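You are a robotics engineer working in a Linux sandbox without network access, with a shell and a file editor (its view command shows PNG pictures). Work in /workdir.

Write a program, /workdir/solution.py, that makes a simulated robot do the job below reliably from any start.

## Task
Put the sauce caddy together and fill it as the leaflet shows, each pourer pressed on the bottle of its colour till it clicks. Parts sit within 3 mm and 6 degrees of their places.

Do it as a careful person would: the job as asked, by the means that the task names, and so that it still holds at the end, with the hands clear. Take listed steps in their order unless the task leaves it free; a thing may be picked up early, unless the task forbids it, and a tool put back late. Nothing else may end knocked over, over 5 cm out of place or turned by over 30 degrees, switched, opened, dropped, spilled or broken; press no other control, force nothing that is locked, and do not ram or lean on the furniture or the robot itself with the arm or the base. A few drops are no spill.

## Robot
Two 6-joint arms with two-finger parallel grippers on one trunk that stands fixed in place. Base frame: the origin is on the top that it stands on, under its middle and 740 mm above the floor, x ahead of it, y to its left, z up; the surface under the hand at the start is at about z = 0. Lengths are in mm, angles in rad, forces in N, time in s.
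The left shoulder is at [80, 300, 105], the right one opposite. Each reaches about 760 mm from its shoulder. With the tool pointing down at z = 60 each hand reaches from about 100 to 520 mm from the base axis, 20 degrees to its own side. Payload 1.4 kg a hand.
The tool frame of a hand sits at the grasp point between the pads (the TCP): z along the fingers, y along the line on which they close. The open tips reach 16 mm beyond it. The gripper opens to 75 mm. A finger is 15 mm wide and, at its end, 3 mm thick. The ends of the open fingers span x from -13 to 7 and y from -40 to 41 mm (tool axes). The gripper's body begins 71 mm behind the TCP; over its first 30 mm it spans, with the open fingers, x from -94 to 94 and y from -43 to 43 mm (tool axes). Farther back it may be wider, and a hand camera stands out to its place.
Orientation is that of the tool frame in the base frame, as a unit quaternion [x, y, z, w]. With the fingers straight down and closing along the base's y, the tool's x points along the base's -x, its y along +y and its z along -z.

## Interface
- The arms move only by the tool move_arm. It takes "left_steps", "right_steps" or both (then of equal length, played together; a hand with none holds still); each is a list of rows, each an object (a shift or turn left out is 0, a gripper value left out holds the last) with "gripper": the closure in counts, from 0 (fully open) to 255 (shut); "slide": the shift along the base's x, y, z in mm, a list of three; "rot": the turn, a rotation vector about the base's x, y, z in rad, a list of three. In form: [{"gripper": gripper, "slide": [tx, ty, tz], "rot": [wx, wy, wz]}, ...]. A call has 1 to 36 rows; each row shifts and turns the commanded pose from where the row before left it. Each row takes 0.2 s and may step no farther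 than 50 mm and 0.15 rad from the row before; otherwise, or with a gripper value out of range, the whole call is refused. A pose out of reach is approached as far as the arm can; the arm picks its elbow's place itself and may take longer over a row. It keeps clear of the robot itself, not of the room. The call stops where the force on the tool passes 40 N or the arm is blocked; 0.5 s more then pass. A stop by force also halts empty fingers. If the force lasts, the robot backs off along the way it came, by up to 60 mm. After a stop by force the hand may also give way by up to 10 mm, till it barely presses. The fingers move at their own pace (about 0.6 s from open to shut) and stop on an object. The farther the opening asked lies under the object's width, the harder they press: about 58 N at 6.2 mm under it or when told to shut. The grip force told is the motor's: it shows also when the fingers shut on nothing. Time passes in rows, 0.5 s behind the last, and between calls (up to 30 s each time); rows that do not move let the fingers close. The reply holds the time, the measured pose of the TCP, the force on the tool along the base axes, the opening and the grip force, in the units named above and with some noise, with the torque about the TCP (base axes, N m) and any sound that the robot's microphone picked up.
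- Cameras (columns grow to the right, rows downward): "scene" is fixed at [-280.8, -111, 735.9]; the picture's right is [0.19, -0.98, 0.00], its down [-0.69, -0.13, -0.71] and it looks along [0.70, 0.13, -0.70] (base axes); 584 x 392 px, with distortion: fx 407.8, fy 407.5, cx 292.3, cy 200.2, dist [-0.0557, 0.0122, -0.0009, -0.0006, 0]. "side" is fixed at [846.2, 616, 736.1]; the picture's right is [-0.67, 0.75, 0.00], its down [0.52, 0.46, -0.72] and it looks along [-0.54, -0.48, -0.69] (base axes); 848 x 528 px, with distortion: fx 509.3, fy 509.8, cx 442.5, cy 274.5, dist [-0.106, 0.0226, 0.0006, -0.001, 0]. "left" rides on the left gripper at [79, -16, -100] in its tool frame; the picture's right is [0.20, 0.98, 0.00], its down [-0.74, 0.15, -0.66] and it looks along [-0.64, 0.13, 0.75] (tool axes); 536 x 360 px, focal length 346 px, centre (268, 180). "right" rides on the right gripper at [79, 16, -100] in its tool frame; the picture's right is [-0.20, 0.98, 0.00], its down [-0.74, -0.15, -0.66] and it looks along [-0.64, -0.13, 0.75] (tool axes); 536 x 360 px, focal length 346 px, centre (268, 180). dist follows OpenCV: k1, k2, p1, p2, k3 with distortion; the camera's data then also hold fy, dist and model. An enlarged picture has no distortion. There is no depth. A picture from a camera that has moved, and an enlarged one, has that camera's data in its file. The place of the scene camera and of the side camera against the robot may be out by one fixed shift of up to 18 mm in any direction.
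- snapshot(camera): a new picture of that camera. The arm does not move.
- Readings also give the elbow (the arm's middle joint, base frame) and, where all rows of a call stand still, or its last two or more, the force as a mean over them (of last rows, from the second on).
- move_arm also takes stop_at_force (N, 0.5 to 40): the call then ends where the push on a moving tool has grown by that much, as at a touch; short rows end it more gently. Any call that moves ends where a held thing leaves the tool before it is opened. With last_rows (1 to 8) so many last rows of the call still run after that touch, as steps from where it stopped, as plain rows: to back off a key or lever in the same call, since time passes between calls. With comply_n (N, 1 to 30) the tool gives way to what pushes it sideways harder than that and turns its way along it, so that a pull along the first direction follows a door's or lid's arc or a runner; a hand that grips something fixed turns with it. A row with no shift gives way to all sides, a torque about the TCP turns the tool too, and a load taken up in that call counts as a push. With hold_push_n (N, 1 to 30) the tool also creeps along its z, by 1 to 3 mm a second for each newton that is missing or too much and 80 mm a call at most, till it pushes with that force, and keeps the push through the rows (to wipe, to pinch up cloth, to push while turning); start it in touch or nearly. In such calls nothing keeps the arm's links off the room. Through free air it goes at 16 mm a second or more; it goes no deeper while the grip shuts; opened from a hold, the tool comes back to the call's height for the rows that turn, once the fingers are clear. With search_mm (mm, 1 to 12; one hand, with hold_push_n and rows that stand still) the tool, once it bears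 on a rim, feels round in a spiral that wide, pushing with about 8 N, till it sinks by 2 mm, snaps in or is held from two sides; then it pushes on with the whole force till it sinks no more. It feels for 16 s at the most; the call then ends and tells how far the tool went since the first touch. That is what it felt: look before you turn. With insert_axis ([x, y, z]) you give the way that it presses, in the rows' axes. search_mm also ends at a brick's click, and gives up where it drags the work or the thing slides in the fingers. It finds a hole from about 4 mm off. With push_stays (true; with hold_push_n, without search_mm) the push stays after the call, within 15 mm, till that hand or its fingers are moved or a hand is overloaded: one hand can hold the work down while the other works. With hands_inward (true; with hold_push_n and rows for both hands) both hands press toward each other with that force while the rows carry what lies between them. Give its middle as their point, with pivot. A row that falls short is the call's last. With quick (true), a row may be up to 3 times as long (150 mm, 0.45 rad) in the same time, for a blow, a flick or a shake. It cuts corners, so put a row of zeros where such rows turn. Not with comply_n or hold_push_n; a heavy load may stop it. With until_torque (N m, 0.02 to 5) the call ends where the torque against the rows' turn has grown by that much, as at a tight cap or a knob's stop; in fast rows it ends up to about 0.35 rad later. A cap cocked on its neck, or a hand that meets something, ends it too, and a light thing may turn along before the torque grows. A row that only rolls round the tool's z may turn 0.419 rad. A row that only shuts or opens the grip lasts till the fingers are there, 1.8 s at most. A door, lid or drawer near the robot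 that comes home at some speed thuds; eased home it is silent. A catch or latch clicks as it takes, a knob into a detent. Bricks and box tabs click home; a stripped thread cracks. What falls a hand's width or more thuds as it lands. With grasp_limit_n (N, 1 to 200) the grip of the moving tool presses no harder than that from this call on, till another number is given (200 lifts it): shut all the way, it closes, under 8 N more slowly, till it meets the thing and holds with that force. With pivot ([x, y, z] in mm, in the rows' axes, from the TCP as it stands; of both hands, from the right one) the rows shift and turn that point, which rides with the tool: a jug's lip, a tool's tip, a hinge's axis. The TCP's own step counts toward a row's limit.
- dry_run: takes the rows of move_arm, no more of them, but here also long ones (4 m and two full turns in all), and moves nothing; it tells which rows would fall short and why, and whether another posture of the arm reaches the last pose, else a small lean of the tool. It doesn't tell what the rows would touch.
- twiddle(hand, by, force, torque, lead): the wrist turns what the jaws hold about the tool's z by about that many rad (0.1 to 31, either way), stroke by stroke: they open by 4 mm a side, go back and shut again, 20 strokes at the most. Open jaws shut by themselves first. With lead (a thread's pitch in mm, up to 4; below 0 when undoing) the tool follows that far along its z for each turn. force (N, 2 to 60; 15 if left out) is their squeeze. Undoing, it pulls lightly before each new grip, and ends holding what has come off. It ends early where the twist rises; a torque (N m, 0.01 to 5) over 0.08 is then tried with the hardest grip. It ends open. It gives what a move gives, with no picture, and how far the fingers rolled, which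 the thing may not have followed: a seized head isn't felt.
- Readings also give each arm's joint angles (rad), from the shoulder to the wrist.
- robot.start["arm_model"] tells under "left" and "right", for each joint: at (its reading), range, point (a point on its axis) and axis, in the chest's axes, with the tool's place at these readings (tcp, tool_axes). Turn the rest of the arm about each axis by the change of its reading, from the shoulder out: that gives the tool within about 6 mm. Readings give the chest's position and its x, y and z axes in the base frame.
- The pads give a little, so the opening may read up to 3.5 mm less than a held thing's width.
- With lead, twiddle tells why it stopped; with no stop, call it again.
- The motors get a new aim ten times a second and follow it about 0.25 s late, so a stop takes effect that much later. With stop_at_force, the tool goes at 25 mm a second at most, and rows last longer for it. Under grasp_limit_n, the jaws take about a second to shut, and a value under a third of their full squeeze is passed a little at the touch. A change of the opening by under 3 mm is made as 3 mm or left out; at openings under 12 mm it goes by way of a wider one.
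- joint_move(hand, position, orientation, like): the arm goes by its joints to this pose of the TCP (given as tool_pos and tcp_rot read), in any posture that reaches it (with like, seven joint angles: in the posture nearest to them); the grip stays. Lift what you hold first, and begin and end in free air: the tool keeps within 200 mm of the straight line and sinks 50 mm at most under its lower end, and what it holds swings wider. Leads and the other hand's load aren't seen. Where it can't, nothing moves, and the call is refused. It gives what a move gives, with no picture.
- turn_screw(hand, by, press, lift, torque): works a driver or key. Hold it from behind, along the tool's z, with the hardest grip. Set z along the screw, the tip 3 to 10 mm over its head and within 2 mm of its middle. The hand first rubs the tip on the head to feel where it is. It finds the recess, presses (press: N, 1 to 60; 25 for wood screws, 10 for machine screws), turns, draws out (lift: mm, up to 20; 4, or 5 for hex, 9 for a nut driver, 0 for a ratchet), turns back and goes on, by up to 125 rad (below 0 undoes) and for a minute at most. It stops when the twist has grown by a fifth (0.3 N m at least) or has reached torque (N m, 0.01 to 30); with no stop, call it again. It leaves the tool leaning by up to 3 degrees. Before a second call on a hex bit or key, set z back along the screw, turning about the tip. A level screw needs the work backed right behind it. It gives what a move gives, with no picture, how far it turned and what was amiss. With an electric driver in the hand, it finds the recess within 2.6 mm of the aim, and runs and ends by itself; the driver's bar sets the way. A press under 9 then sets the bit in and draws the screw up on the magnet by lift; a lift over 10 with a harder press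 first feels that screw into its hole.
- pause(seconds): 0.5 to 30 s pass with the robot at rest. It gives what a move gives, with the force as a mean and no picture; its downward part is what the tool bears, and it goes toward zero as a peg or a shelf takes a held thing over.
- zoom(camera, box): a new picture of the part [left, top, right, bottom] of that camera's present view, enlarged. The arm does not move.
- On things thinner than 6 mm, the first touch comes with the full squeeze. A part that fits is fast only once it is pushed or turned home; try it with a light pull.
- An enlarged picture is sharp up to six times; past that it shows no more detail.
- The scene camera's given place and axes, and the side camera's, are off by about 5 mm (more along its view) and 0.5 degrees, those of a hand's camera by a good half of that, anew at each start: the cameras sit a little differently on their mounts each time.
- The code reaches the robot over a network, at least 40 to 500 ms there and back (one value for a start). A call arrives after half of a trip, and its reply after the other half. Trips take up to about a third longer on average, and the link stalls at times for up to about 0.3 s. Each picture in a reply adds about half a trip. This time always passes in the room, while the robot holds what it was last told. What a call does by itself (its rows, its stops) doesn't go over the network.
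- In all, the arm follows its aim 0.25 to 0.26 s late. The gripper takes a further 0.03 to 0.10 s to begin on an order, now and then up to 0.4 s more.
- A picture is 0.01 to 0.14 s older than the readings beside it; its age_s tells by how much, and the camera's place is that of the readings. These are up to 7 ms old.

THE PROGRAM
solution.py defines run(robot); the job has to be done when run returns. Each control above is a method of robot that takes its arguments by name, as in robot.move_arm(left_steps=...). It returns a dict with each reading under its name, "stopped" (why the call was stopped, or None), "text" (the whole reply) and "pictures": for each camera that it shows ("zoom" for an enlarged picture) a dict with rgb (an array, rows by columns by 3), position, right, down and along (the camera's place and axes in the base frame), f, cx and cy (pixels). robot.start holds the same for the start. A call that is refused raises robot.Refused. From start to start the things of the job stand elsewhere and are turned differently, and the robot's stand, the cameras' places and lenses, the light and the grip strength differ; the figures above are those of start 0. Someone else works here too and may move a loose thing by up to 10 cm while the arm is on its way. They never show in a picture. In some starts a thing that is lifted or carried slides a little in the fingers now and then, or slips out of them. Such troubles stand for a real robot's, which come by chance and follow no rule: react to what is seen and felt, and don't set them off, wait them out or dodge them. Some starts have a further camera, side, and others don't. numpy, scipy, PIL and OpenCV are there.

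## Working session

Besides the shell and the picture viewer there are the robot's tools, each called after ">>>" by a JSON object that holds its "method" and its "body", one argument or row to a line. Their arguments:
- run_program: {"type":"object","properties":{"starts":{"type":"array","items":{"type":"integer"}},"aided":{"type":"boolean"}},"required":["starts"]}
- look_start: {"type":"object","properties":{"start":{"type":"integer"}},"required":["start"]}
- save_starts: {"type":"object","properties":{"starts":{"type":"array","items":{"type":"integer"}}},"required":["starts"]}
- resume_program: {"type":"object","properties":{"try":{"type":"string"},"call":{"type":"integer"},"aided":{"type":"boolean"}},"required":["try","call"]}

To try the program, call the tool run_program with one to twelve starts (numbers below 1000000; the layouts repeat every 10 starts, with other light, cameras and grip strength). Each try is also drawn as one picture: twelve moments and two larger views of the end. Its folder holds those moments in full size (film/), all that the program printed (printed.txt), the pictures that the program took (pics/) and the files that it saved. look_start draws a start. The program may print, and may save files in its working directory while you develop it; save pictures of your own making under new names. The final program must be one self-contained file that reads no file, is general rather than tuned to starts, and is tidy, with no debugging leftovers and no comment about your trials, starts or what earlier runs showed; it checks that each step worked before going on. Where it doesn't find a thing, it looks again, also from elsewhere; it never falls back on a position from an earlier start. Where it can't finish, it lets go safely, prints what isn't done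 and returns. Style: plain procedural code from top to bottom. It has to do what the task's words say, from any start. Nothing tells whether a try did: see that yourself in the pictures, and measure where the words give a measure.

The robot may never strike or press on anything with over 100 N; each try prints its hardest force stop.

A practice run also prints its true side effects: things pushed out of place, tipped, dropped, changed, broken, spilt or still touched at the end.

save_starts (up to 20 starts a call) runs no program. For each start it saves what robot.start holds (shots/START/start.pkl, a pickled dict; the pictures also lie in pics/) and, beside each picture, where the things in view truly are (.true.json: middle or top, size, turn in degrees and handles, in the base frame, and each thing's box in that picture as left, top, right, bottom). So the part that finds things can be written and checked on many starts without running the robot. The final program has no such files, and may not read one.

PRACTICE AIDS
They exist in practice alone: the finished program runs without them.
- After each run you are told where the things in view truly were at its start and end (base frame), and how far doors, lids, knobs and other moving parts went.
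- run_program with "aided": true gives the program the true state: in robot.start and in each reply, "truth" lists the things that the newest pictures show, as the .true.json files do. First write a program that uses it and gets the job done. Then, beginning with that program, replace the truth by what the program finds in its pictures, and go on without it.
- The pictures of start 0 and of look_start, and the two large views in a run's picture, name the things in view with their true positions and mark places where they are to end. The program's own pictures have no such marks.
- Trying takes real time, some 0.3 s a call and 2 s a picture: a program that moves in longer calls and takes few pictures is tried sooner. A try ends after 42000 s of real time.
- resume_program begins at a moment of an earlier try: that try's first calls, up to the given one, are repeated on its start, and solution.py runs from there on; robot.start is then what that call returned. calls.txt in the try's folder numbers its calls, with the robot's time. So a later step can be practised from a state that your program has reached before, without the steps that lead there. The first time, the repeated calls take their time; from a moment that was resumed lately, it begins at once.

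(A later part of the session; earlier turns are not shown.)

```bash
cd /workdir; cat build.sh; ls -d */ | head -40; ls tries 2>/dev/null | tail -5
```

```text
#!/bin/bash
# build.sh [dbg] [extra file]
cd /workdir/src
if [ "$1" = dbg ]; then cat [a-z]_*.py $2 dbg.py > ../solution.py; else cat [a-z]_*.py | grep -vE '^\s*(say|relative)\(' | python3 -c "
import sys,re
print(re.sub(r'\n{4,}','\n\n\n',sys.stdin.read()).rstrip())" > ../solution.py; fi
cat [a-z]_*.py > ../dev/lib.py
python3 -m py_compile ../solution.py
__pycache__/
dev/
pics/
runs/
shots/
src/
src_015/
src_020/
src_024/
src_026/
src_027/
src_028/
src_029/
src_030/
src_031/
start0/
```

```bash
cd /workdir; cp solution_031.py solution.py; cat src/z_run.py; cat src/dbg.py
```

```text
# ------------------------------------------------------------------ the job

def put_down(name):
    """Get rid of a held thing: a board into the holder, the rest onto the table, or else into the other hand."""
    carrier, places = ("holder", [IN_HOLDER[name]]) if name in BOARDS else (None, free_spots(name, 20))
    costs = [leaving_costs(name, carrier, place).min() for place in places]
    if min(costs, default=np.inf) < OUT_OF_REACH:
        deliver(name, carrier, places[np.argmin(costs)])
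    else:
        hand_over(name)


def make_room(name):
    """Put the loose thing aside that is nearest to a fallen one; if there is none, roll the fallen one clear."""
    points = apply(pose_of(name), MODELS[name]["skin"])
    gaps = {other: cdist(points, apply(pose_of(other), MODELS[other]["skin"])).min() for other in loose_things()}
    others = sorted((other for other in gaps if 0 < gaps[other] < 100), key=gaps.get)
    need(others or name in gaps, f"the {name} can't be taken as it lies")
    if others:
        put_aside(others[0], points.mean(0) + 90 * np.c_[COMPASS, np.zeros(12)])
    else:
        roll_clear(name)


def advance(name):
    """Take the next step that brings a part to its place."""
    carrier, place = PLACES[name]
    for hand in SIDE:
        held = held_by(hand)
        if held:
            fits = held in (name, carrier) and leaving_costs(held, *PLACES[held]).min() < OUT_OF_REACH
            return deliver(held, *PLACES[held]) if fits else put_down(held)
    need(not is_lost(name) and not is_lost(carrier), f"the {name} or its place was not found")
    cost = best_transfer(name, carrier, place)[0]
    if in_its_cell(name):
        if cost > 3 * DETOUR and misplacement(name) < (0.7 if cost < np.inf else 0.9):
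            return None  # it is near enough not to risk an awkward grasp
    elif cost > DETOUR:
        free_cost, hand, take, leave = best_transfer(name, carrier, place, loose_things())
        if free_cost + DETOUR < cost:
            ways, opening = np.stack([take, leave]), MODELS[name]["grip"] + SPARE_TO_TAKE
            others = blockers(hand, ways, opening, [other for other in loose_things() if other != name])
            if others and free_cost + DETOUR * len(others) < cost:
                aside_cost, spot = best_stopover(others[0], hand_points(hand, ways, opening))
                if aside_cost < np.inf:
                    return transfer(others[0], None, spot)
        if name not in BOARDS:
            relay_cost, spot = best_stopover(name)
            if relay_cost + DETOUR / 2 < min(cost, OUT_OF_REACH):
                return transfer(name, None, spot)
        if has_fallen(name):
            hold_cost, hand, tool = best_hold(name)
            say('plan hold', name, hand, 'cost %.1f instead of %.1f' % (hold_cost, cost))
            if hold_cost + DETOUR < cost:
                pick_up(name, hand, tool, clear_height(rests_on[name]) + 10)
                return hand_over(name)
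            if cost == np.inf:
                return make_room(name)
    if cost == np.inf:
        rig["doubtful"].add(name)
        arrange()
    return transfer(name, carrier, place)


def still_there(name, pictures):
    """Check a thing, and if it seems to be gone, again from near by."""
    verdict = check(name, pictures)
    if verdict or verdict is None and name not in rig["doubtful"]:
        return True
    views = close_ups([name])
    for hand in sorted(SIDE, key=lambda hand: -SIDE[hand] * pose_of(name)[1, 3]):
        views += filter(None, [closer_view(hand, name)])
        if check(name, views):
            return True
    pictures += views
    return False


def recover():
    """Find out how things stand after a setback."""
    for hand in SIDE:
        raised = shift(0, 0, 50) @ pose_of(hand)
        if raised[2, 3] < 220 and solve(hand, raised)[1] > 1:
            slide_to(hand, raised)
    for hand in SIDE:
        park(hand)
    pictures = tiles() + [take_picture(hand) for hand in SIDE]
    for name in MODELS:
        if name != "leaflet" and not is_lost(name) and (rests_on[name] is None or name in rig["doubtful"]):
            if not still_there(name, pictures) and rests_on[name] not in SIDE and name not in rig["clicked"]:
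                lose(name)
    rig["doubtful"].clear()
    rig["unknown"] = [over_the_table(160 if is_lost("handle board") else 100)]
    find_all(["caddy", "holder"] + BOARDS + SMALL, pictures, 4)
    rig["unknown"] = []


def keep_trying(amiss, step):
    """Repeat a step till little is amiss, and look again after each setback."""
    trouble, shaken = "it did not come right", False
    for attempt in range(16):
        try:
            if shaken:
                recover()
            shaken = False
            if amiss() < (0.5 if attempt < 3 else 0.6 if attempt < 6 else 0.9):
                return
            step()
        except Setback as setback:
            say('SETBACK', setback)
            trouble, shaken = str(setback), True
    need(not shaken and amiss() < 0.9, trouble)


def slide_over(name, goal):
    keep_trying(lambda: length(between(pose_of(name), goal) * (1, 1, 0, 0, 0, 100)) / 20, lambda: drag(name, goal))


def arrange():
    """Slide the caddy and the holder to where the rest of the job is in reach, if they are not there."""
    holder_pose = choose_holder_pose()
    slide_over("caddy", choose_caddy_pose(holder_pose))
    slide_over("holder", holder_pose)


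def fit(name):
    """Bring a part to its place. One that only stands off the middle of its cell does not hold up the rest."""
    try:
        keep_trying(lambda: misplacement(name), lambda: advance(name))
    except Setback:
        if not in_its_cell(name):
            raise


def inspect():
    """Look at the filled caddy from several sides, and search for the parts that are not seen in it.

    The dividers are hidden by now; they can't come out from under the handle board.
    """
    for hand in SIDE:
        park(hand)
    pictures = close_ups(["caddy", *PLACES])
    points = np.vstack([apply(pose_of(name), MODELS[name]["skin"][::3]) for name in PLACES])
    for hand in 3 * ["right"] + 3 * ["left"]:
        pictures += filter(None, [view_of(hand, points, 200, 380, 30, pictures)])
    for name in ["caddy", "handle board", *BOTTLES, *POURERS, *POTS]:
        unsettle(name, 0.5)
        if check(name, pictures) is False:
            rig["doubtful"].add(name)
        elif upside_down(name, pictures):
            lose(name)
    if rig["doubtful"] or any(map(is_lost, POTS)):
        recover()


def assemble():
    for hand in SIDE:
        draw_back(hand)
    try:
        survey()
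    except Setback:
        say('SETBACK', 'in the survey')
        survey()
    holder_home = pose_of("holder")
    with suppress(Setback):
        arrange()
    for name in PLACES:
        fit(name)
        if name in POURERS:
            fit(PLACES[name][0])
        if name == BOARDS[-1] and far_from(pose_of("holder"), holder_home):
            with suppress(Setback):
                slide_over("holder", holder_home)
    for share in (0.6, 0.6, 0.7, 0.7, 0.9):
        with suppress(Setback):
            inspect()
        say('INSPECT', unfinished(share), np.array([3 * misplacement(name) for name in PLACES]))
        if not unfinished(share):
            break
        for name in unfinished(share):
            fit(name)


def withdraw(hand):
    """Set down what a hand may still hold, and park it."""
    with suppress(Setback):
        if held_by(hand):
            put_down(held_by(hand))
    with suppress(Setback):
        held = held_by(hand)
        if held:
            slide_to(hand, shift(0, 0, -pose_of(held)[2, 3] - 10) @ pose_of(hand), 5, stop_at_force=6)
            put(held, None, pose_of(held), on_table(5))
            let_go(held, hand, arms[hand]["opening"])
    with suppress(Setback):
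        park(hand)


def run(robot):
    begin(robot)
    try:
        assemble()
    except Setback as trouble:
        print("Gave up:", trouble)
    for hand in sorted(SIDE, key=lambda hand: not held_by(hand)):
        withdraw(hand)
    print("Not done: " + ", ".join(unfinished()) if unfinished() else "The caddy is put together and filled.")


# ---- DEBUG HOOKS
import pickle, time, traceback, sys, os
cv2.setNumThreads(1)
np.set_printoptions(precision=1, suppress=True, linewidth=200)
_log = open('dbg.txt', 'w', buffering=1); _pics = []; _truth = {'now': [], 'all': {}}; _gap = {}
_T = {'red bottle': 'soy bottle', 'blue bottle': 'vinegar bottle', 'yellow bottle': 'oil bottle', 'holder': 'divider holder', 'first divider': 'divider', 'second divider': 'divider'}
def say(*a): print('%4.0f' % rig.get('reply', {}).get('time', 0), *a, file=_log)
def _mid(name, P): return apply(P, np.array([[0, 0, {'leaflet': 133, 'holder': 8.5, 'pepper shaker': 39}.get(name, MODELS[name].get('skin', np.zeros((1, 3)))[:, 2].max() / 2 + (0.75 if 'bottle' in name else 0))]]))[0]
def true_pose(name):
    c = [t for t in _truth['now'] if t['name'] == _T.get(name, name)]
    if not c or is_lost(name): return None
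    P = pose_of(name); mid = _mid(name, P)
    t = min(c, key=lambda t: length(np.array(t['centre']) - mid))
    if 'divider' in name and len(c) == 1 and length(mid - t['centre']) > 35: return None
    return t, mid - t['centre'], (np.degrees(heading(P)) - t['yaw'] + 180) % 360 - 180
def relative(tag, name, carrier, place):
    ideal = _mid(name, pose_of(carrier) @ place); hand = rests_on[name] if rests_on[name] in SIDE else None
    b = _mid(name, pose_of(name)) - ideal; r, c = true_pose(name), true_pose(carrier or 'caddy')
    say(tag, name, 'bel', b, 'lean %.1f' % np.degrees(lean(pose_of(name))), *(['true', b - r[1] + c[1], 'tilt', r[0]['tilt'], c[0]['tilt']] if r and c else []),
        *(['F', arms[hand]['force']] if hand else []), *(['bot', c[1] - true_pose('caddy')[1]] if 'pourer' in name and carrier and c and true_pose('caddy') else []))
def report(names=None):
    for n in names or rests_on:
        r = true_pose(n)
        if r: say('   truth', n, 'err', r[1], '' if 'profile' in MODELS[n] else 'yaw %.1f' % r[2], 'tilt', r[0]['tilt'])
def score():
    o = []; c = true_pose('caddy')
    if not c: return
    C = shift(*c[0]['centre'][:2], 0) @ rot(Z, heading(pose_of('caddy')) - np.radians(c[2]))
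    for n in PLACES:
        r = true_pose(n)
        if r: o.append('%s %.1f' % (n[:3], length(_mid(n, C @ inv(pose_of('caddy')) @ final_pose(n)) - r[0]['centre'])) + ('/%d' % r[0]['tilt'] if r[0]['tilt'] else ''))
    say('SCORE', ' '.join(o))
_take = take_picture
def take_picture(camera, point=None, radius=None):
    p = _take(camera, point, radius)
    if p:
        p['id'] = len(_pics); _pics.append(0)
        pickle.dump(dict(p, rgb=cv2.imencode('.jpg', p['rgb'][:, :, ::-1], [1, 97, cv2.IMWRITE_JPEG_SAMPLING_FACTOR, 0x111111])[1], state=(belief, covariance.astype('f4'), rests_on), clicked=rig['clicked'], call=_calls[0], truth=_truth['now']), open('p%03d.pkl' % p['id'], 'wb'))
    return p
_calls = [0]; _trace = open('trace.pkl', 'wb')
def restore(robot, run, i):
    d = '/workdir/runs/' + run
    class R: start = pickle.load(open(d + '/start.pkl', 'rb'))
    begin(R); rig.update(robot=robot, unknown=[]); p = pickle.load(open(d + '/p%03d.pkl' % i, 'rb'))
    b, c, ro = p['state']; belief.update(b); covariance[:] = c; rests_on.update(ro); rig['clicked'] = p['clicked']
    for h in SIDE: arms[h].update(p['arms'][h])
    pickle.dump(R.start, open('start.pkl', 'wb')); _truth['now'] = p['truth']; _gap['on'] = True
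_fit = fit_outline; _last = {}
def fit_outline(name, picture, points, directions, spread):
    r = _fit(name, picture, points, directions, spread); e = seen_from(picture, name)
    miss = to_step(inv(e) @ r[0]); W = r[1] @ np.linalg.inv(np.eye(6) + spread @ r[1]); step = spread @ W @ miss
    _last.update(s=r[2], d=miss @ W @ miss, n=len(points), step=step * [1, 1, 1, 57.3, 57.3, 57.3], sig=np.sqrt(np.diag(spread))[:3], px=project(picture, apply(e @ from_step(step), points)), px0=project(picture, apply(e, points)))
    return r
_obs = observe; _marks = open('marks.pkl', 'wb')
def observe(name, picture):
    r = _obs(name, picture)
    if r is not None:
        say('  obs', picture['id'], picture['camera'], name, 'OK' if r > FITS else 'NO', 'sup %.2f d2 %.0f n %d' % (_last['s'], _last['d'], _last['n']), 'step', _last['step'], 'sig', _last['sig'])
        pickle.dump((picture['id'], name, r > FITS, _last['px'].astype('f4'), _last['px0'].astype('f2')), _marks); _marks.flush()
    return r
_note = note
def note(reply):
    _note(reply)
    if _gap.get('on'):
        for n in rests_on:
            r = n != 'leaflet' and true_pose(n)
            if r:
                if n in _gap and length(r[1] - _gap[n]) > 5 and not any(f.name == 'drag' for f in traceback.extract_stack()): say('JUMP', n, _gap[n] - r[1], 'on', rests_on[n], 'at', r[0]['centre'], 'tilt', r[0]['tilt'])
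                _gap[n] = r[1]
    if reply.get('stopped'): say('STOPPED', reply['stopped'].replace('the force on the tool changed by as much as was asked; the commanded pose now lies on the row\'s line, as far along as the tool got','touch'))
    for k in reply:
        if not any(w in k for w in ('left_', 'right_', 'time', 'text', 'pictures', 'stopped', 'truth', 'joints allow', 'chest', 'arm_model')): say('KEY', k, reply[k])
def _wrap(n):
    f = globals()[n]
    def g(*a, **k):
        t = time.process_time(); say('>', n, *[x for x in a if isinstance(x, str)]); r = f(*a, **k)
        say('<', n, r if isinstance(r, (bool, float, str, np.floating)) or r is None else '', 'cpu %.1f' % (time.process_time() - t))
        if n in ('search', 'drag') : report([x for x in a if isinstance(x, str) and x in rests_on][:2])
        if n == 'survey': pickle.dump((belief, covariance, rests_on, arms), open('survey.pkl', 'wb')); say('CALLS', _calls[0]); _gap['on'] = True
        return r
    globals()[n] = g
for _n in 'find_leaflet search calibrate survey travel view_of pick_up set_down lead_in drag put_aside put_down press_on still_there lose choose_caddy_pose choose_holder_pose recover inspect'.split():
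    if _n in globals(): _wrap(_n)
_S = int(os.getcwd().split('start')[-1]) if 'start' in os.getcwd() else -1
class _Robot:
    def __init__(s, r):
        s.r = r; s.start = dict(r.start); s.Refused = r.Refused
        if _S in globals().get('NO_SIDE', ()): s.start['pictures'] = {k: v for k, v in r.start['pictures'].items() if k != 'side'}
    def __getattr__(s, n):
        def f(**k):
            reply = getattr(s.r, n)(**k); _calls[0] += 1
            if 'truth' in reply: _truth['now'] = reply['truth']
            if n == 'move_arm':
                pickle.dump((_calls[0], [f.name for f in traceback.extract_stack()[-6:-1]], k, {a: b for a, b in reply.items() if a not in ('pictures', 'text')}), _trace); _trace.flush()
            return reply
        return f
_run = run
def run(robot):
    _truth['now'] = robot.start.get('truth', []); robot = _Robot(robot)
    pickle.dump({k: v for k, v in robot.start.items()}, open('start.pkl', 'wb'))
    try: _run(robot)
    except Exception: say(traceback.format_exc()); print(traceback.format_exc()[-90:])
    if _truth['now']: robot.snapshot(camera='scene'); score()
    report(); say('cpu %.0f' % time.process_time())
    for h in SIDE: say(h, *['%s %s' % (e, np.degrees(belief[h, e]).round(2).tolist()) for e in JOINT_ERRORS], 'eye', to_step(belief[h, 'eye']) * [1, 1, 1, 57, 57, 57])
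    for k in ('stand', 'scene', 'side'): say(k, to_step(belief[k]) * [1, 1, 1, 57, 57, 57])
    pickle.dump((belief, covariance, rests_on, rig['eyes']), open('end.pkl', 'wb'))
```

```bash
cd /workdir; cat src/i_skills.py
```

```text
# ------------------------------------------------------------------ checking things

def unsettle(name, factor=1.0):
    """Allow for a thing having shifted unseen, in the ways that what it rests on leaves free."""
    carrier, pose = rests_on[name], belief[name]
    if carrier in SIDE:
        doubt(name, factor * sigmas((0.6, 0.1, 0.6), (0.1, 0.7, 0.1)), inv(pose))
    elif name in BOARDS:
        doubt(name, factor * sigmas((0.7, 0.2, 0.4), (0.5, 0.4, 0.2)))
    elif carrier in BOTTLES:
        doubt(name, factor * sigmas(0.4, (0.7, 0.7, 0)) * (name not in rig["clicked"]))
    else:
        doubt(name, factor * on_table(1, 0.5 if name not in SMALL else 1.5 * (lean(pose) > 1), pose))


def check(name, pictures):
    """Whether a thing is about where it is believed to be; None if the pictures can't tell.

    While it fits poorly it is given ever more leeway, and the best fit is kept.
    """
    before = remember()
    best = (0.0, before)
    for level, factor in enumerate((0.2, 1.5, 5, 12)):
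        recall(before)
        unsettle(name, factor)
        share = confirm(name, pictures)
        if share is None:
            return None
        if share - 0.04 * level > max(best[0], FITS - 0.02):
            best = (share - 0.04 * level, remember())
        if best[0] > FITS_WELL - 0.04 * level:
            break
    recall(best[1])
    return bool(best[0] > 0)


def look(hand, names, thorough=False):
    """Check things with a hand's camera, and with the others too if need be. True if none of them is amiss."""
    pictures = [take_picture(hand)]
    if thorough:
        pictures += close_ups(names) + ([] if is_parked(OTHER[hand]) else [take_picture(OTHER[hand])])
    amiss = set()
    for name in names:
        verdict = check(name, pictures)
        if not verdict and not thorough:
            verdict = check(name, pictures + close_ups([name]))
        if verdict is False:
            amiss.add(name)
    rig["doubtful"] |= amiss
    return not amiss



def closer_view(hand, name):
    """A picture of a thing from near by."""
    return view_of(hand, apply(pose_of(name), MODELS[name]["skin"]), 170, 380, 30)


# ------------------------------------------------------------------ handling things

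def take_hold(name, hand, grasp):
    """Close a hand on a thing; the grasp is the tool's pose in the thing's frame."""
    carrier, width = rests_on[name], width_at(name, grasp)
    park(OTHER[hand])
    set_opening(hand, width + spare_for(name))
    need(travel(hand, solve(hand, backed_off(name, carrier, pose_of(name) @ grasp))[0]), f"no way to the {name}")
    unsettle(name)
    names = [other for other in (carrier, name) if other in MODELS]
    need(look(hand, names, name in BOARDS or carrier in SIDE), f"the {name} is not where it was")
    slide_to(hand, backed_off(name, carrier, pose_of(name) @ grasp))
    reached = slide_to(hand, pose_of(name) @ grasp, 5, stop_at_force=12)
    if reached:
        settle(hand, pose_of(name) @ grasp, 0.6)
        if width != MODELS[name]["grip"]:  # for a board's edges the fingertips go down to what it lies on
            slide_to(hand, pose_of(name) @ grasp @ shift(0, 0, 9), 1.5, stop_at_force=6)
        set_opening(hand, 0, grasp_limit_n=40 if name in BOTTLES + POTS else 200)
    else:
        shun(hand)
    say('gripped', name, 'width', arms[hand]['opening'], 'force', rig['reply'][hand + '_grasp_force'])
    if not (reached and width - 5 < arms[hand]["opening"] < width + 3):
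        rig["doubtful"].add(name)
        let_go(name, hand, width)
        raise Setback(f"the fingers missed the {name}")


def let_go(name, hand, width):
    set_opening(hand, width + spare_for(name))
    if arms[hand]["opening"] < width + spare_for(name) - 2:  # the fingers bear on something and would drag it along
        set_opening(hand, (width + arms[hand]["opening"]) / 2)
    slide_to(hand, backed_off(name, rests_on[name], pose_of(hand)), 8)


def grasp_thing(name, hand, grasp):
    """Take hold of a thing so that it moves with the hand from now on."""
    take_hold(name, hand, grasp)
    off = to_step(inv(pose_of(hand)) @ pose_of(name) @ grasp) * (1, 0, 1, 0, 1, 0)
    put(name, hand, from_step(off) @ inv(grasp), sigmas(0.55, 0.35))


def pick_up(name, hand, tool, height):
    """Take a thing with the tool at this pose, and lift it."""
    grasp_thing(name, hand, inv(pose_of(name)) @ tool)
    need(slide_to(hand, shift(0, 0, height) @ pose_of(hand), 6), f"the {name} did not come up")


def hand_over(name):
    """Pass a held thing to the other hand, which takes it so that it can set it upright."""
    giver, hold = rests_on[name], inv(belief[name])
    cost, pose, grasp = best_handover(name, giver, hold)
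    need(cost < np.inf, f"the {name} can't be set down as it is held")
    say('plan handover', name, giver, 'cost %.1f tilts %.0f %.0f' % (cost, 180 - np.degrees(lean(hold)), 180 - np.degrees(lean(grasp))), pose[:3, 3], hand_gaps(name, giver, hold, grasp[None]))
    need(travel(giver, solve(giver, pose @ hold)[0]), f"no way for the {name}")
    unsettle(name, 2)
    grasp_thing(name, OTHER[giver], grasp)
    let_go(name, giver, width_at(name, hold))
    park(giver)


def tool_over(name, carrier, place, height, aside=(0, 0)):
    """The pose of the tool that has the thing in it this high above a place on a carrier."""
    return shift(*aside, height) @ pose_of(carrier) @ place @ inv(belief[name])


def height_over(name, carrier, place):
    return pose_of(name)[2, 3] - (pose_of(carrier) @ place)[2, 3]


def steady(name, carrier, place, height, tries=5, aside=(0, 0)):
    """Trim the command until the foot of a held thing is right above its place. Gives what is left, in tolerances."""
    skin, tolerance = MODELS[name]["skin"], 0.4 if name in BOARDS else 0.5 if name in POURERS else 0.7
    foot = apply(belief[name], skin[skin[:, 2] == 0])
    return settle(rests_on[name], tool_over(name, carrier, place, height, aside), tolerance, foot, tries) / tolerance


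def line_up(name, carrier, place, height, aside=(0, 0), looks=4):
    """Hold a thing above its place, and correct until the cameras see it there."""
    hand, names = rests_on[name], keys_of(carrier)[::-1] + [name] + carried_by(name)
    for other in names:
        unsettle(other, 1 if other == name else 0.5)
    for attempt in range(looks):
        need(look(hand, names, carrier is not None), f"the {name} or its place is not where it was")
        if attempt and steady(name, carrier, place, height, 0, aside) < 1.5:
            return
        need(slide_to(hand, tool_over(name, carrier, place, height, aside), 5), f"the {name} met something")
        if steady(name, carrier, place, height, 5, aside) > 8:
            shun(hand)
            raise Setback(f"the {name} can't be held over its place")


def feel_down(name, carrier, place, heights, aside, limit):
    """Lower a held thing step by step, keeping it over its place. False once the push on it has grown by the limit."""
    hand, pushes = rests_on[name], []
    for height in heights:
        trim(hand, np.array([0.5, 0.5, 0, 0.5, 0.5, 0.5]))
        moved = slide_to(hand, tool_over(name, carrier, place, height, aside), rest=2)
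        pushes.append(arms[hand]["force"][2])
        relative(' feel', name, carrier, place)
        if not moved or pushes[-1] > max(0, pushes[0]) + limit:
            return False
    return True


def lead_in(name, carrier, place):
    """Carry a thing to its place and lower it till it is a few mm short of its seat.

    Where it comes to bear on a rim, it is lifted and tried again a little to the side.
    """
    hand, clear, snug = rests_on[name], clear_height(carrier), name in BOARDS or carrier in BOTTLES
    outwards = pose_of("caddy")[:2, 1] * (0 if carrier is None or name in BOARDS else -8 if name in POTS else 8)
    need(travel(hand, solve(hand, tool_over(name, carrier, place, clear + 14, outwards))[0]), f"no way for the {name}")
    for attempt in range(12):
        play = (0.6 if name in BOARDS else 0.85) * np.sqrt(max(attempt - 1, 0))
        aside = play * np.array([np.cos(2.4 * attempt), np.sin(2.4 * attempt)])
        line_up(name, carrier, place, clear + 6, aside, 3 if snug else 1)
        relative('lined', name, carrier, place)
        if not snug or feel_down(name, carrier, place, clear + np.arange(4, -6.5, -1.3), aside, 3.5 + 0.2 * attempt):
            slide_to(hand, tool_over(name, carrier, place, 4, aside), 5, stop_at_force=7)
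        relative('lowered', name, carrier, place)
        if height_over(name, carrier, place) < 7:
            return
        slide_to(hand, tool_over(name, carrier, place, clear + 8, aside), 5)
        if attempt % 3 == 0:
            closer_view(OTHER[hand], name)
    raise Setback(f"the {name} does not go in")


def press_on(hand):
    """Press a held pourer straight down till it clicks, and ease off the way it came. True if it clicked."""
    arm = arms[hand]
    start, aims = arm["read"], [arm["aim"]]
    while "snap" not in rig["sounds"] and arm["force"][2] < 35 and len(aims) < 30:
        stray = between(arm["read"], start) * (0.5, 0.5, 0, 0.6, 0.6, 0.6)
        aims.append(stepped(arm["aim"], stray - (0, 0, 2 if arm["force"][2] < 28 else 1, 0, 0, 0)))
        moved = send(hand, 3 * aims[-1:])
        relative('press %d' % len(aims), held_by(hand), *PLACES[held_by(hand)])
        if not moved:
            return "snap" in rig["sounds"]
    send(hand, aims[-2::-1] + 2 * aims[:1])
    return "snap" in rig["sounds"]


def set_down(name, carrier, place):
    """Lower a held thing the last few mm onto its seat, let go, and see that it stays."""
    hand = rests_on[name]
    if carrier == "caddy" and name not in BOARDS:
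        slide_to(hand, tool_over(name, carrier, place, 2.5), 3, stop_at_force=6)
        line_up(name, carrier, place, 2.5, looks=1)
        slide_to(hand, tool_over(name, carrier, place, 0.5), 2, stop_at_force=6)
        steady(name, carrier, place, 0.5)
    else:
        slide_to(hand, tool_over(name, carrier, place, -1.5 if name in BOARDS else -0.7), 2, stop_at_force=6)
    relative('seated', name, carrier, place)
    off = to_step(inv(pose_of(carrier) @ place) @ pose_of(name))
    put(name, carrier, place if name in BOARDS else place @ shift(*off[:2], 0), np.zeros(6))
    for other in keys_of(name):
        unsettle(other, 0.5 if other == "caddy" else 1)
    let_go(name, hand, arms[hand]["opening"] + 1)
    need(look(hand, keys_of(name)[::-1] + carried_by(name), carrier is not None), f"the {name} did not stay")
    relative('placed', name, carrier, place)


def nearest_turn(name, carrier, place):
    """A place for a round thing, turned as the thing now is."""
    return place @ rot(Z, heading(inv(pose_of(carrier) @ place) @ pose_of(name)))


def fasten(name, bottle, place):
    """Click a held pourer onto its bottle; then lift the bottle a little by it and set it in the middle of its cell."""
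    hand = rests_on[name]
    if not press_on(hand):
        slide_to(hand, tool_over(name, bottle, place, 25), 4)
        unsettle(bottle, 3)
        raise Setback(f"the {name} did not click")
    rig["clicked"].add(name)
    put(bottle, hand, belief[name] @ inv(PLACES[name][1]), sigmas((0.7, 0.7, 0.7), (0.7, 0.7, 0)))
    put(name, bottle, PLACES[name][1], sigmas(0.2, 0.2))
    set_down(bottle, "caddy", nearest_turn(bottle, *PLACES[bottle]))


def leaving_costs(name, carrier, place):
    """What it costs to leave a held thing at a place on a carrier, for each of its like-looking turns."""
    hand = rests_on[name]
    costs, ways = grade_at(hand, name, carrier, pose_of(carrier) @ place, SPARE_TO_LET_GO, (), inv(belief[name])[None])
    return costs[:, 0] + arm_work(solve(hand, ways[:, 0, 0])[0], true_angles(hand, arms[hand])[None])[:, 0]


def deliver(name, carrier, place):
    """Bring the thing in a hand to a place on a carrier, turned as suits the arm best."""
    costs = leaving_costs(name, carrier, place)
    need(costs.min() < np.inf, f"the {name} can't be set down as it is held")
    place = place @ MODELS[name]["turns"][costs.argmin()]
    rig["sounds"] = ""
    lead_in(name, carrier, place)
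    if carrier in BOTTLES:
        fasten(name, carrier, place)
    else:
        set_down(name, carrier, place)


def transfer(name, carrier, place):
    """Bring a thing to a place on a carrier. One that only stands off the middle of its cell is barely lifted."""
    cost, hand, take, _ = best_transfer(name, carrier, place)
    need(cost < np.inf, f"the {name} is out of reach")
    say('plan', name, hand, 'cost %.1f tilt %.0f' % (cost, 180 - np.degrees(lean(take[0]))))
    if carrier == "caddy" and in_its_cell(name):
        pick_up(name, hand, take[0], 2.5)
        set_down(name, carrier, nearest_turn(name, carrier, place))
    else:
        pick_up(name, hand, take[0], clear_height(rests_on[name]) + 10)
        deliver(name, carrier, place)


def put_aside(name, keep_out=()):
    spot = best_stopover(name, keep_out)[1]
    need(spot is not None, f"no room for the {name}")
    transfer(name, None, spot)


def roll_clear(name):
    """Roll a thing away from what it lies against, under the shut fingertips. It has to be looked for afterwards."""
    cost, hand, (start, end, over_start, over_end) = best_roll(name)
    need(cost < np.inf, f"the {name} can't be taken as it lies")
    say('plan roll', name, hand, 'cost %.1f' % cost, start[:3, 3], end[:3, 3])
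    park(OTHER[hand])
    set_opening(hand, 0)
    need(travel(hand, solve(hand, over_start)[0]), f"no way to the {name}")
    slide_to(hand, shift(0, 0, -6) @ start, 3, stop_at_force=4)
    slide_to(hand, shift(0, 0, (pose_of(hand) - start)[2, 3] - 1.5) @ end, 3, stop_at_force=15)
    slide_to(hand, over_end, 5)
    set_opening(hand, 75)
    lose(name)
    raise Setback(f"the {name} lies too near something else")


def hand_points(hand, ways, opening):
    """The low points of an arm on its ways."""
    points = arm_balls(hand, solve(hand, ways)[0].reshape(-1, 6), hand_balls(hand, opening))[0].reshape(-1, 3)
    return points[points[:, 2] < 150]


def drag(name, goal):
    """Slide the caddy or the holder over the table, after clearing its way."""
    cost, hand, grasp, others = best_drag(name, goal)
    need(cost < np.inf, f"the {name} can't be moved")
    poses, passed = swept(name, goal)
    say('plan drag', name, hand, 'cost %.1f' % cost, others, between(pose_of(name), goal) * [1, 1, 1, 57, 57, 57])
    for other in others:
        put_aside(other, np.vstack([passed, hand_points(hand, poses @ grasp, 30)]))
    take_hold(name, hand, grasp)
    grip = inv(pose_of(name)) @ pose_of(hand)
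    arrived = all(slide_to(hand, shift(0, 0, 1) @ pose @ grip, 8) for pose in glide(pose_of(name), goal, 7)[1:])
    put(name, None, upright(pose_of(hand) @ inv(grip)), on_table(1.5, 1.5))
    let_go(name, hand, MODELS[name]["grip"])
    need(look(hand, [name], True) and arrived, f"the {name} did not follow")
```

```bash
cd /workdir; ./build.sh dbg; cp solution.py /tmp/dbg_build.py; cp solution_031.py solution.py; cat dev/off.py; sed -n 120,200p src/h_plan.py; cat src/extra_spill.py; ls runs | tail -15
```

```text
# offline replay helpers
import pickle,glob,re,cv2,numpy as np,lib
from lib import *
np.set_printoptions(precision=2,suppress=True,linewidth=200)
TN={'red bottle': 'soy bottle', 'blue bottle': 'vinegar bottle', 'yellow bottle': 'oil bottle', 'holder': 'divider holder', 'first divider': 'divider', 'second divider': 'divider'}
class R: pass
def pic(d,i):
    p=pickle.load(open(d+'/p%03d.pkl'%i,'rb')); p['rgb']=np.ascontiguousarray(cv2.imdecode(p['rgb'],1)[:,:,::-1]); return p
def load(run,i):
    d=glob.glob('/workdir/runs/'+run)[0]; r=R(); r.start=pickle.load(open(d+'/start.pkl','rb')); begin(r)
    p=pic(d,i); b,c,ro=p['state']; belief.update(b); covariance[:]=c; rests_on.update(ro)
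    for h in SIDE: arms[h].update(p['arms'][h])
    return d
def truth(s,name):
    for f in glob.glob('/workdir/shots/%d/pics/*.true.json'%(s%10))+glob.glob('/workdir/shots/%d/pics/*.true.json'%(s%10+10)):
        import json; j=json.load(open(f)); j=j if isinstance(j,list) else j.get('things',j)
        for t in j:
            if t['name']==TN.get(name,name): return np.array(t['centre'],float)
def survey_pics(run):
    d=glob.glob('/workdir/runs/'+run)[0]; t=open(d+'/dbg.txt').read()
    n=int(re.search(r'try (\d+) ',t[t.index('> search red bottle'):]).group(1)); f=int(re.search(r'obs (\d+) ',t[t.index('> calibrate'):]).group(1))
    load(run,n); forget('red bottle'); return [pic(d,i) for i in range(f-2*len(rig['fixed']),n)]
def truth_all(s):
    import json; out=[]
    for f in glob.glob('/workdir/shots/%d/pics/*.true.json'%(s%10))+glob.glob('/workdir/shots/%d/pics/*.true.json'%(s%10+10)):
        j=json.load(open(f)); out+=j if isinstance(j,list) else j.get('things',j)
    return {t['name']:t for t in out}
def world(s):
    r=R(); r.start=pickle.load(open('/workdir/shots/%d/start.pkl'%s,'rb')); begin(r); rig['unknown']=[]; T=truth_all(s)
    for h in SIDE:
        for e in JOINT_ERRORS: belief[h,e]=np.zeros(6)
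        arms[h].update(posture_of(h,PARKED[h],0))
    for n in ['leaflet','caddy','holder']+SMALL:
        t=T[TN.get(n,n)]; P=shift(*t['centre'][:2],0)@rot(Z,np.radians(t['yaw'])); put(n,None,P,on_table(1))
    for b,p in IN_HOLDER.items(): put(b,'holder',p,on_table(1))
def ps(P): return '(%.0f,%.0f,%.0f)'%(P[0,3],P[1,3],np.degrees(heading(P)))
def trace(run):
    f=open(glob.glob('/workdir/runs/'+run)[0]+'/trace.pkl','rb'); out=[]
    try:
        while True: out.append(pickle.load(f))
    except Exception: return out


def best_handover(name, giver, hold):
    """The cheapest way to pass a thing to the other hand in the air: cost, the thing's pose, and that hand's grasp.

    If that hand can't bring it to its place, the grasp is one to stand it on the table, or to pass a board back.
    """
    taker, model = OTHER[giver], MODELS[name]
    turns = model["turns"][::3 if name in SMALL else 1]
    grips = model["grasps"] if name in SMALL else model["holds"][:2 * len(model["grasps"])]
    grasps = (turns[:, None] @ grips).reshape(-1, 4, 4)
    onwards = grade_at(taker, name, PLACES[name][0], final_pose(name), SPARE_TO_LET_GO, (), grips)[0].min(0)
    onwards = np.minimum(onwards, 2 * DETOUR + 10 * (np.pi * (name in SMALL) - lean(grips)) ** 2)
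    gaps = hand_gaps(name, giver, hold, grasps)
    costs = (np.tile(onwards, len(turns)) + (12 / np.maximum(gaps, 0.1)) ** 2)[gaps > 2]
    grasps = grasps[gaps > 2]
    poses = shift(*chance.uniform((230, -120, 200), (430, 120, 330), (2000, 3)).T)
    poses[:, :3, :3] = Rotation.from_quat(chance.normal(size=(len(poses), 4))).as_matrix()
    giving = np.stack([poses @ hold, backed_off(name, giver, poses @ hold)], 1)
    margins = solve(giver, giving)[1].min(1)
    poses, giving, margins = poses[margins > 8], giving[margins > 8], margins[margins > 8]
    taking = np.stack([poses[:, None] @ grasps, backed_off(name, giver, poses[:, None] @ grasps)], 2)
    margins = np.minimum(margins[:, None], solve(taker, taking)[1].min(2))
    costs = costs + (15 / np.maximum(margins, 0.1)) ** 2 + lean(poses)[:, None] / 3
    for k, j in np.c_[np.unravel_index(np.argsort(costs, None)[:30], costs.shape)]:
        angles = {giver: solve(giver, giving[k])[0], taker: solve(taker, taking[k, j])[0]}
        if margins[k, j] > 5 and all(room(hand, angles[hand][1:], hand_balls(hand, 60),
                                          obstacles(hand, [name], angles[OTHER[hand]][0])) > 20 for hand in SIDE):
            return costs[k, j], poses[k], grasps[j]
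    return np.inf, None, None


def best_hold(name):
    """The cheapest way to pick a thing up however it lies and pass it to the other hand: cost, hand and tool pose."""
    holds, options = MODELS[name]["holds"], []
    widths = np.array([width_at(name, hold) for hold in holds])
    for hand in SIDE:
        for width in set(widths):
            alike = holds[widths == width]
            costs, ways = grade_at(hand, name, rests_on[name], pose_of(name), spare_for(name), (), alike)
            options += [(costs[turn, k], hand, ways[turn, k, 0], alike[k]) for k, turn in enumerate(costs.argmin(0))]
    best = (np.inf, None, None)
    for cost, hand, tool, hold in sorted(options, key=lambda option: option[0])[:25]:
        if cost + 1 < best[0]:
            best = min(best, (cost + best_handover(name, hand, hold)[0], hand, tool), key=lambda option: option[0])
    return best


def best_roll(name):
    """The cheapest way for shut fingertips to roll a lying thing towards free room: cost, hand, and its way."""
    body, (radius, *_), _ = solids_of([name])[0]
    solids = STAND + solids_of([other for other in rests_on if other != name])
    crests = shift(*body[:3, 3]) @ rot(Z, np.arctan2(body[1, 2], body[0, 2]) + np.array((1, -1)) * np.pi / 2)
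    ahead = apply(crests, np.array([[30.0, 0, 0]]))[:, 0]
    crest = crests[np.min([distance(ahead, solid) for solid in solids], 0).argmax()] @ shift(0, 0, radius)
    azimuth, tilt, slant = np.radians(grid((-90, 90), (-25, 0, 25, 45), (0, 20, 35))).T
    tools = rot(Y, slant) @ pointing(azimuth, tilt) @ shift(0, 0, -16)
    ways = crest @ shift(radius * np.array((-0.4, 1.6, -0.4, 1.6)), 0, (0, 0, 45, 45)) @ tools[:, None]
    costs = {hand: grade(hand, ways, 0, obstacles(hand, [name], PARKED[OTHER[hand]])) for hand in SIDE}
    hand = min(SIDE, key=lambda hand: costs[hand].min())
    return costs[hand].min(), hand, ways[costs[hand].argmin()]


def blockers(hand, ways, opening, names):
    """Those of the things that the hand comes too near to on its ways."""
    angles = solve(hand, ways)[0].reshape(-1, 6)
    balls = hand_balls(hand, opening)
    centres, radii = arm_balls(hand, angles, balls)
    points, sizes = centres.reshape(-1, 3), np.tile(radii, len(angles))
    return [name for name in names if min((distance(points, solid) - sizes).min() for solid in solids_of([name])) < 6]


def free_spots(name, count, keep_out=()):
    """Places in the middle of the table with room round them, and away from the given points."""
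    spots = np.c_[chance.uniform(130, 470, 3000), chance.uniform(-240, 260, 3000), np.full(3000, 15)]
    solids = STAND + solids_of([other for other in rests_on if other != name and rests_on[other] not in SIDE])
    gaps = np.min([distance(spots, solid) for solid in solids], 0)
    if len(keep_out):
        gaps = np.minimum(gaps, cdist(spots[:, :2], keep_out[:, :2]).min(1) - 10)
    spots = spots[np.argsort(-np.minimum(gaps, 70), kind="stable")[:min(count, (gaps > 40).sum())]]
    return shift(spots[:, 0], spots[:, 1], 0)


# ---- DEV: forced mid-travel drops; COLLECT = only take pictures and skip the part
COLLECT = False
SPILLS = {20: ['second divider', 'red bottle'], 21: ['handle board', 'pepper shaker'], 22: ['yellow bottle', 'chilli pot'], 23: ['blue pourer', 'toothpick pot'],
          24: ['first divider', 'red pourer'], 25: ['blue bottle', 'chilli pot'], 26: ['yellow pourer', 'pepper shaker']}
_spill = dict(armed=None, done=set(), skip=set(), junk=[], rng=None)
_lead_in0 = lead_in
def lead_in(name, carrier, place):
    if name in SPILLS.get(_S, ()) and name not in _spill['done'] and carrier is not None: _spill['armed'] = name
    return _lead_in0(name, carrier, place)
_send0 = send
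def send(hand, poses, **options):
    name = _spill['armed']
    if not name or held_by(hand) != name or len(poses) < 6: return _send0(hand, poses, **options)
    _spill['rng'] = _spill['rng'] or np.random.default_rng(_S + globals().get('SEED', 0)); _spill['armed'] = None; _spill['done'].add(name)
    k = int(len(poses) * min(1, _spill['rng'].uniform(0.2, 1.1))) - 1
    if k > 30: _send0(hand, poses[:k - 30]); poses = poses[k - 30:]; k = 30
    part = np.array([arms[hand]['aim'], *poses[:k + 3]])
    rows = [{"slide": s[:3].tolist(), "rot": s[3:].tolist()} for s in between(part[:-1], part[1:])] + [{}, {}]
    rows[k]['gripper'] = 0
    note(rig['robot'].move_arm(**{hand + '_steps': rows})); arms[hand]['aim'] = part[-1]
    say('DROP', name, 'from', pose_of(name)[:3, 3], 'row', k, 'of', len(poses))
    lose(name)
    raise Setback(f"the {name} slipped out")
def _where(name):
    rig['robot'].snapshot(camera='scene'); t = list(_truth['now'])
    if 'side' in rig['fixed']: rig['robot'].snapshot(camera='side'); t += _truth['now']
    c = [x for x in t if x['name'] == _T.get(name, name)]
    known = [_mid(n, pose_of(n)) for n in BOARDS[:2] if n != name and not is_lost(n)] + [j[0][:3, 3] for j in _spill['junk']]
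    if 'divider' in name and c: return max(c, key=lambda x: min(length((np.array(x['centre']) - k)[:2]) for k in known))
    return c[0] if c else None
_obstacles0 = obstacles
def obstacles(*a, **k): return _obstacles0(*a, **k) + _spill['junk']
def _skip(name):
    t = _where(name); say('SKIP', name, t and {k: t[k] for k in ('centre', 'yaw', 'tilt')}); _spill['skip'].add(name)
    if t: _spill['junk'].append(cylinder(20, -t['centre'][2], t['centre'][2], shift(*t['centre'])))
    if not is_lost(name): lose(name)
_recover0 = recover
def recover():
    names = [n for n in _spill['done'] if is_lost(n) and n not in _spill['skip']]
    for n in names: say('RESTS', n, _where(n))
    if not COLLECT or not names: return _recover0()
    name = names[0]; hand = [h for h in SIDE if not is_parked(h)][0]
    raised = shift(0, 0, 50) @ pose_of(hand)
    if raised[2, 3] < 220 and solve(hand, raised)[1] > 1: slide_to(hand, raised)
    rig['unknown'] = [over_the_table(100)]
    for h in SIDE: park(h)
    ids = [len(_pics)]; pics = tiles(); t = _where(name); ids.append(len(_pics))
    for h in SIDE: pics += filter(None, [further_view(h, pics, rig['last seen'][name])])
    ids.append(len(_pics))
    if t:
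        c = np.array(t['centre'], float); park('right')
        pics += filter(None, [take_picture(cam, c, length(np.array(t['size'])) / 2 + 30) for cam in rig['fixed']])
        for h in ('left', 'left', 'right', 'right'): pics += filter(None, [view_of(h, c + chance.normal(0, 15, (40, 3)) * (1, 1, 0.3), 170, 380, 30, pics)])
    ids.append(len(_pics)); rig['unknown'] = []
    pickle.dump(dict(name=name, ids=ids, truth=t, last=rig['last seen'][name]), open('drop_%s.pkl' % name.replace(' ', '_'), 'wb'))
    _skip(name); raise _Skipped()
class _Skipped(Exception): pass
_find_all0 = find_all
def find_all(names, *a): return _find_all0([n for n in names if n not in _spill['skip']], *a)
_fit0 = fit
def fit(name):
    if name in _spill['skip'] or PLACES[name][0] in _spill['skip']: return
    try: _fit0(name)
    except _Skipped: pass
    except Setback as s:
        say('FAILED', name, s)
        for h in SIDE: withdraw(h)
        _skip(name)
_inspect0 = inspect
def inspect():
    if not _spill['skip']: _inspect0()
031_start211
032_start208
033_start201
034_start81
034_start85
034_start90
034_start91
034_start92
034_start93
034_start94
034_start95
034_start96
034_start97
034_start98
034_start99
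```

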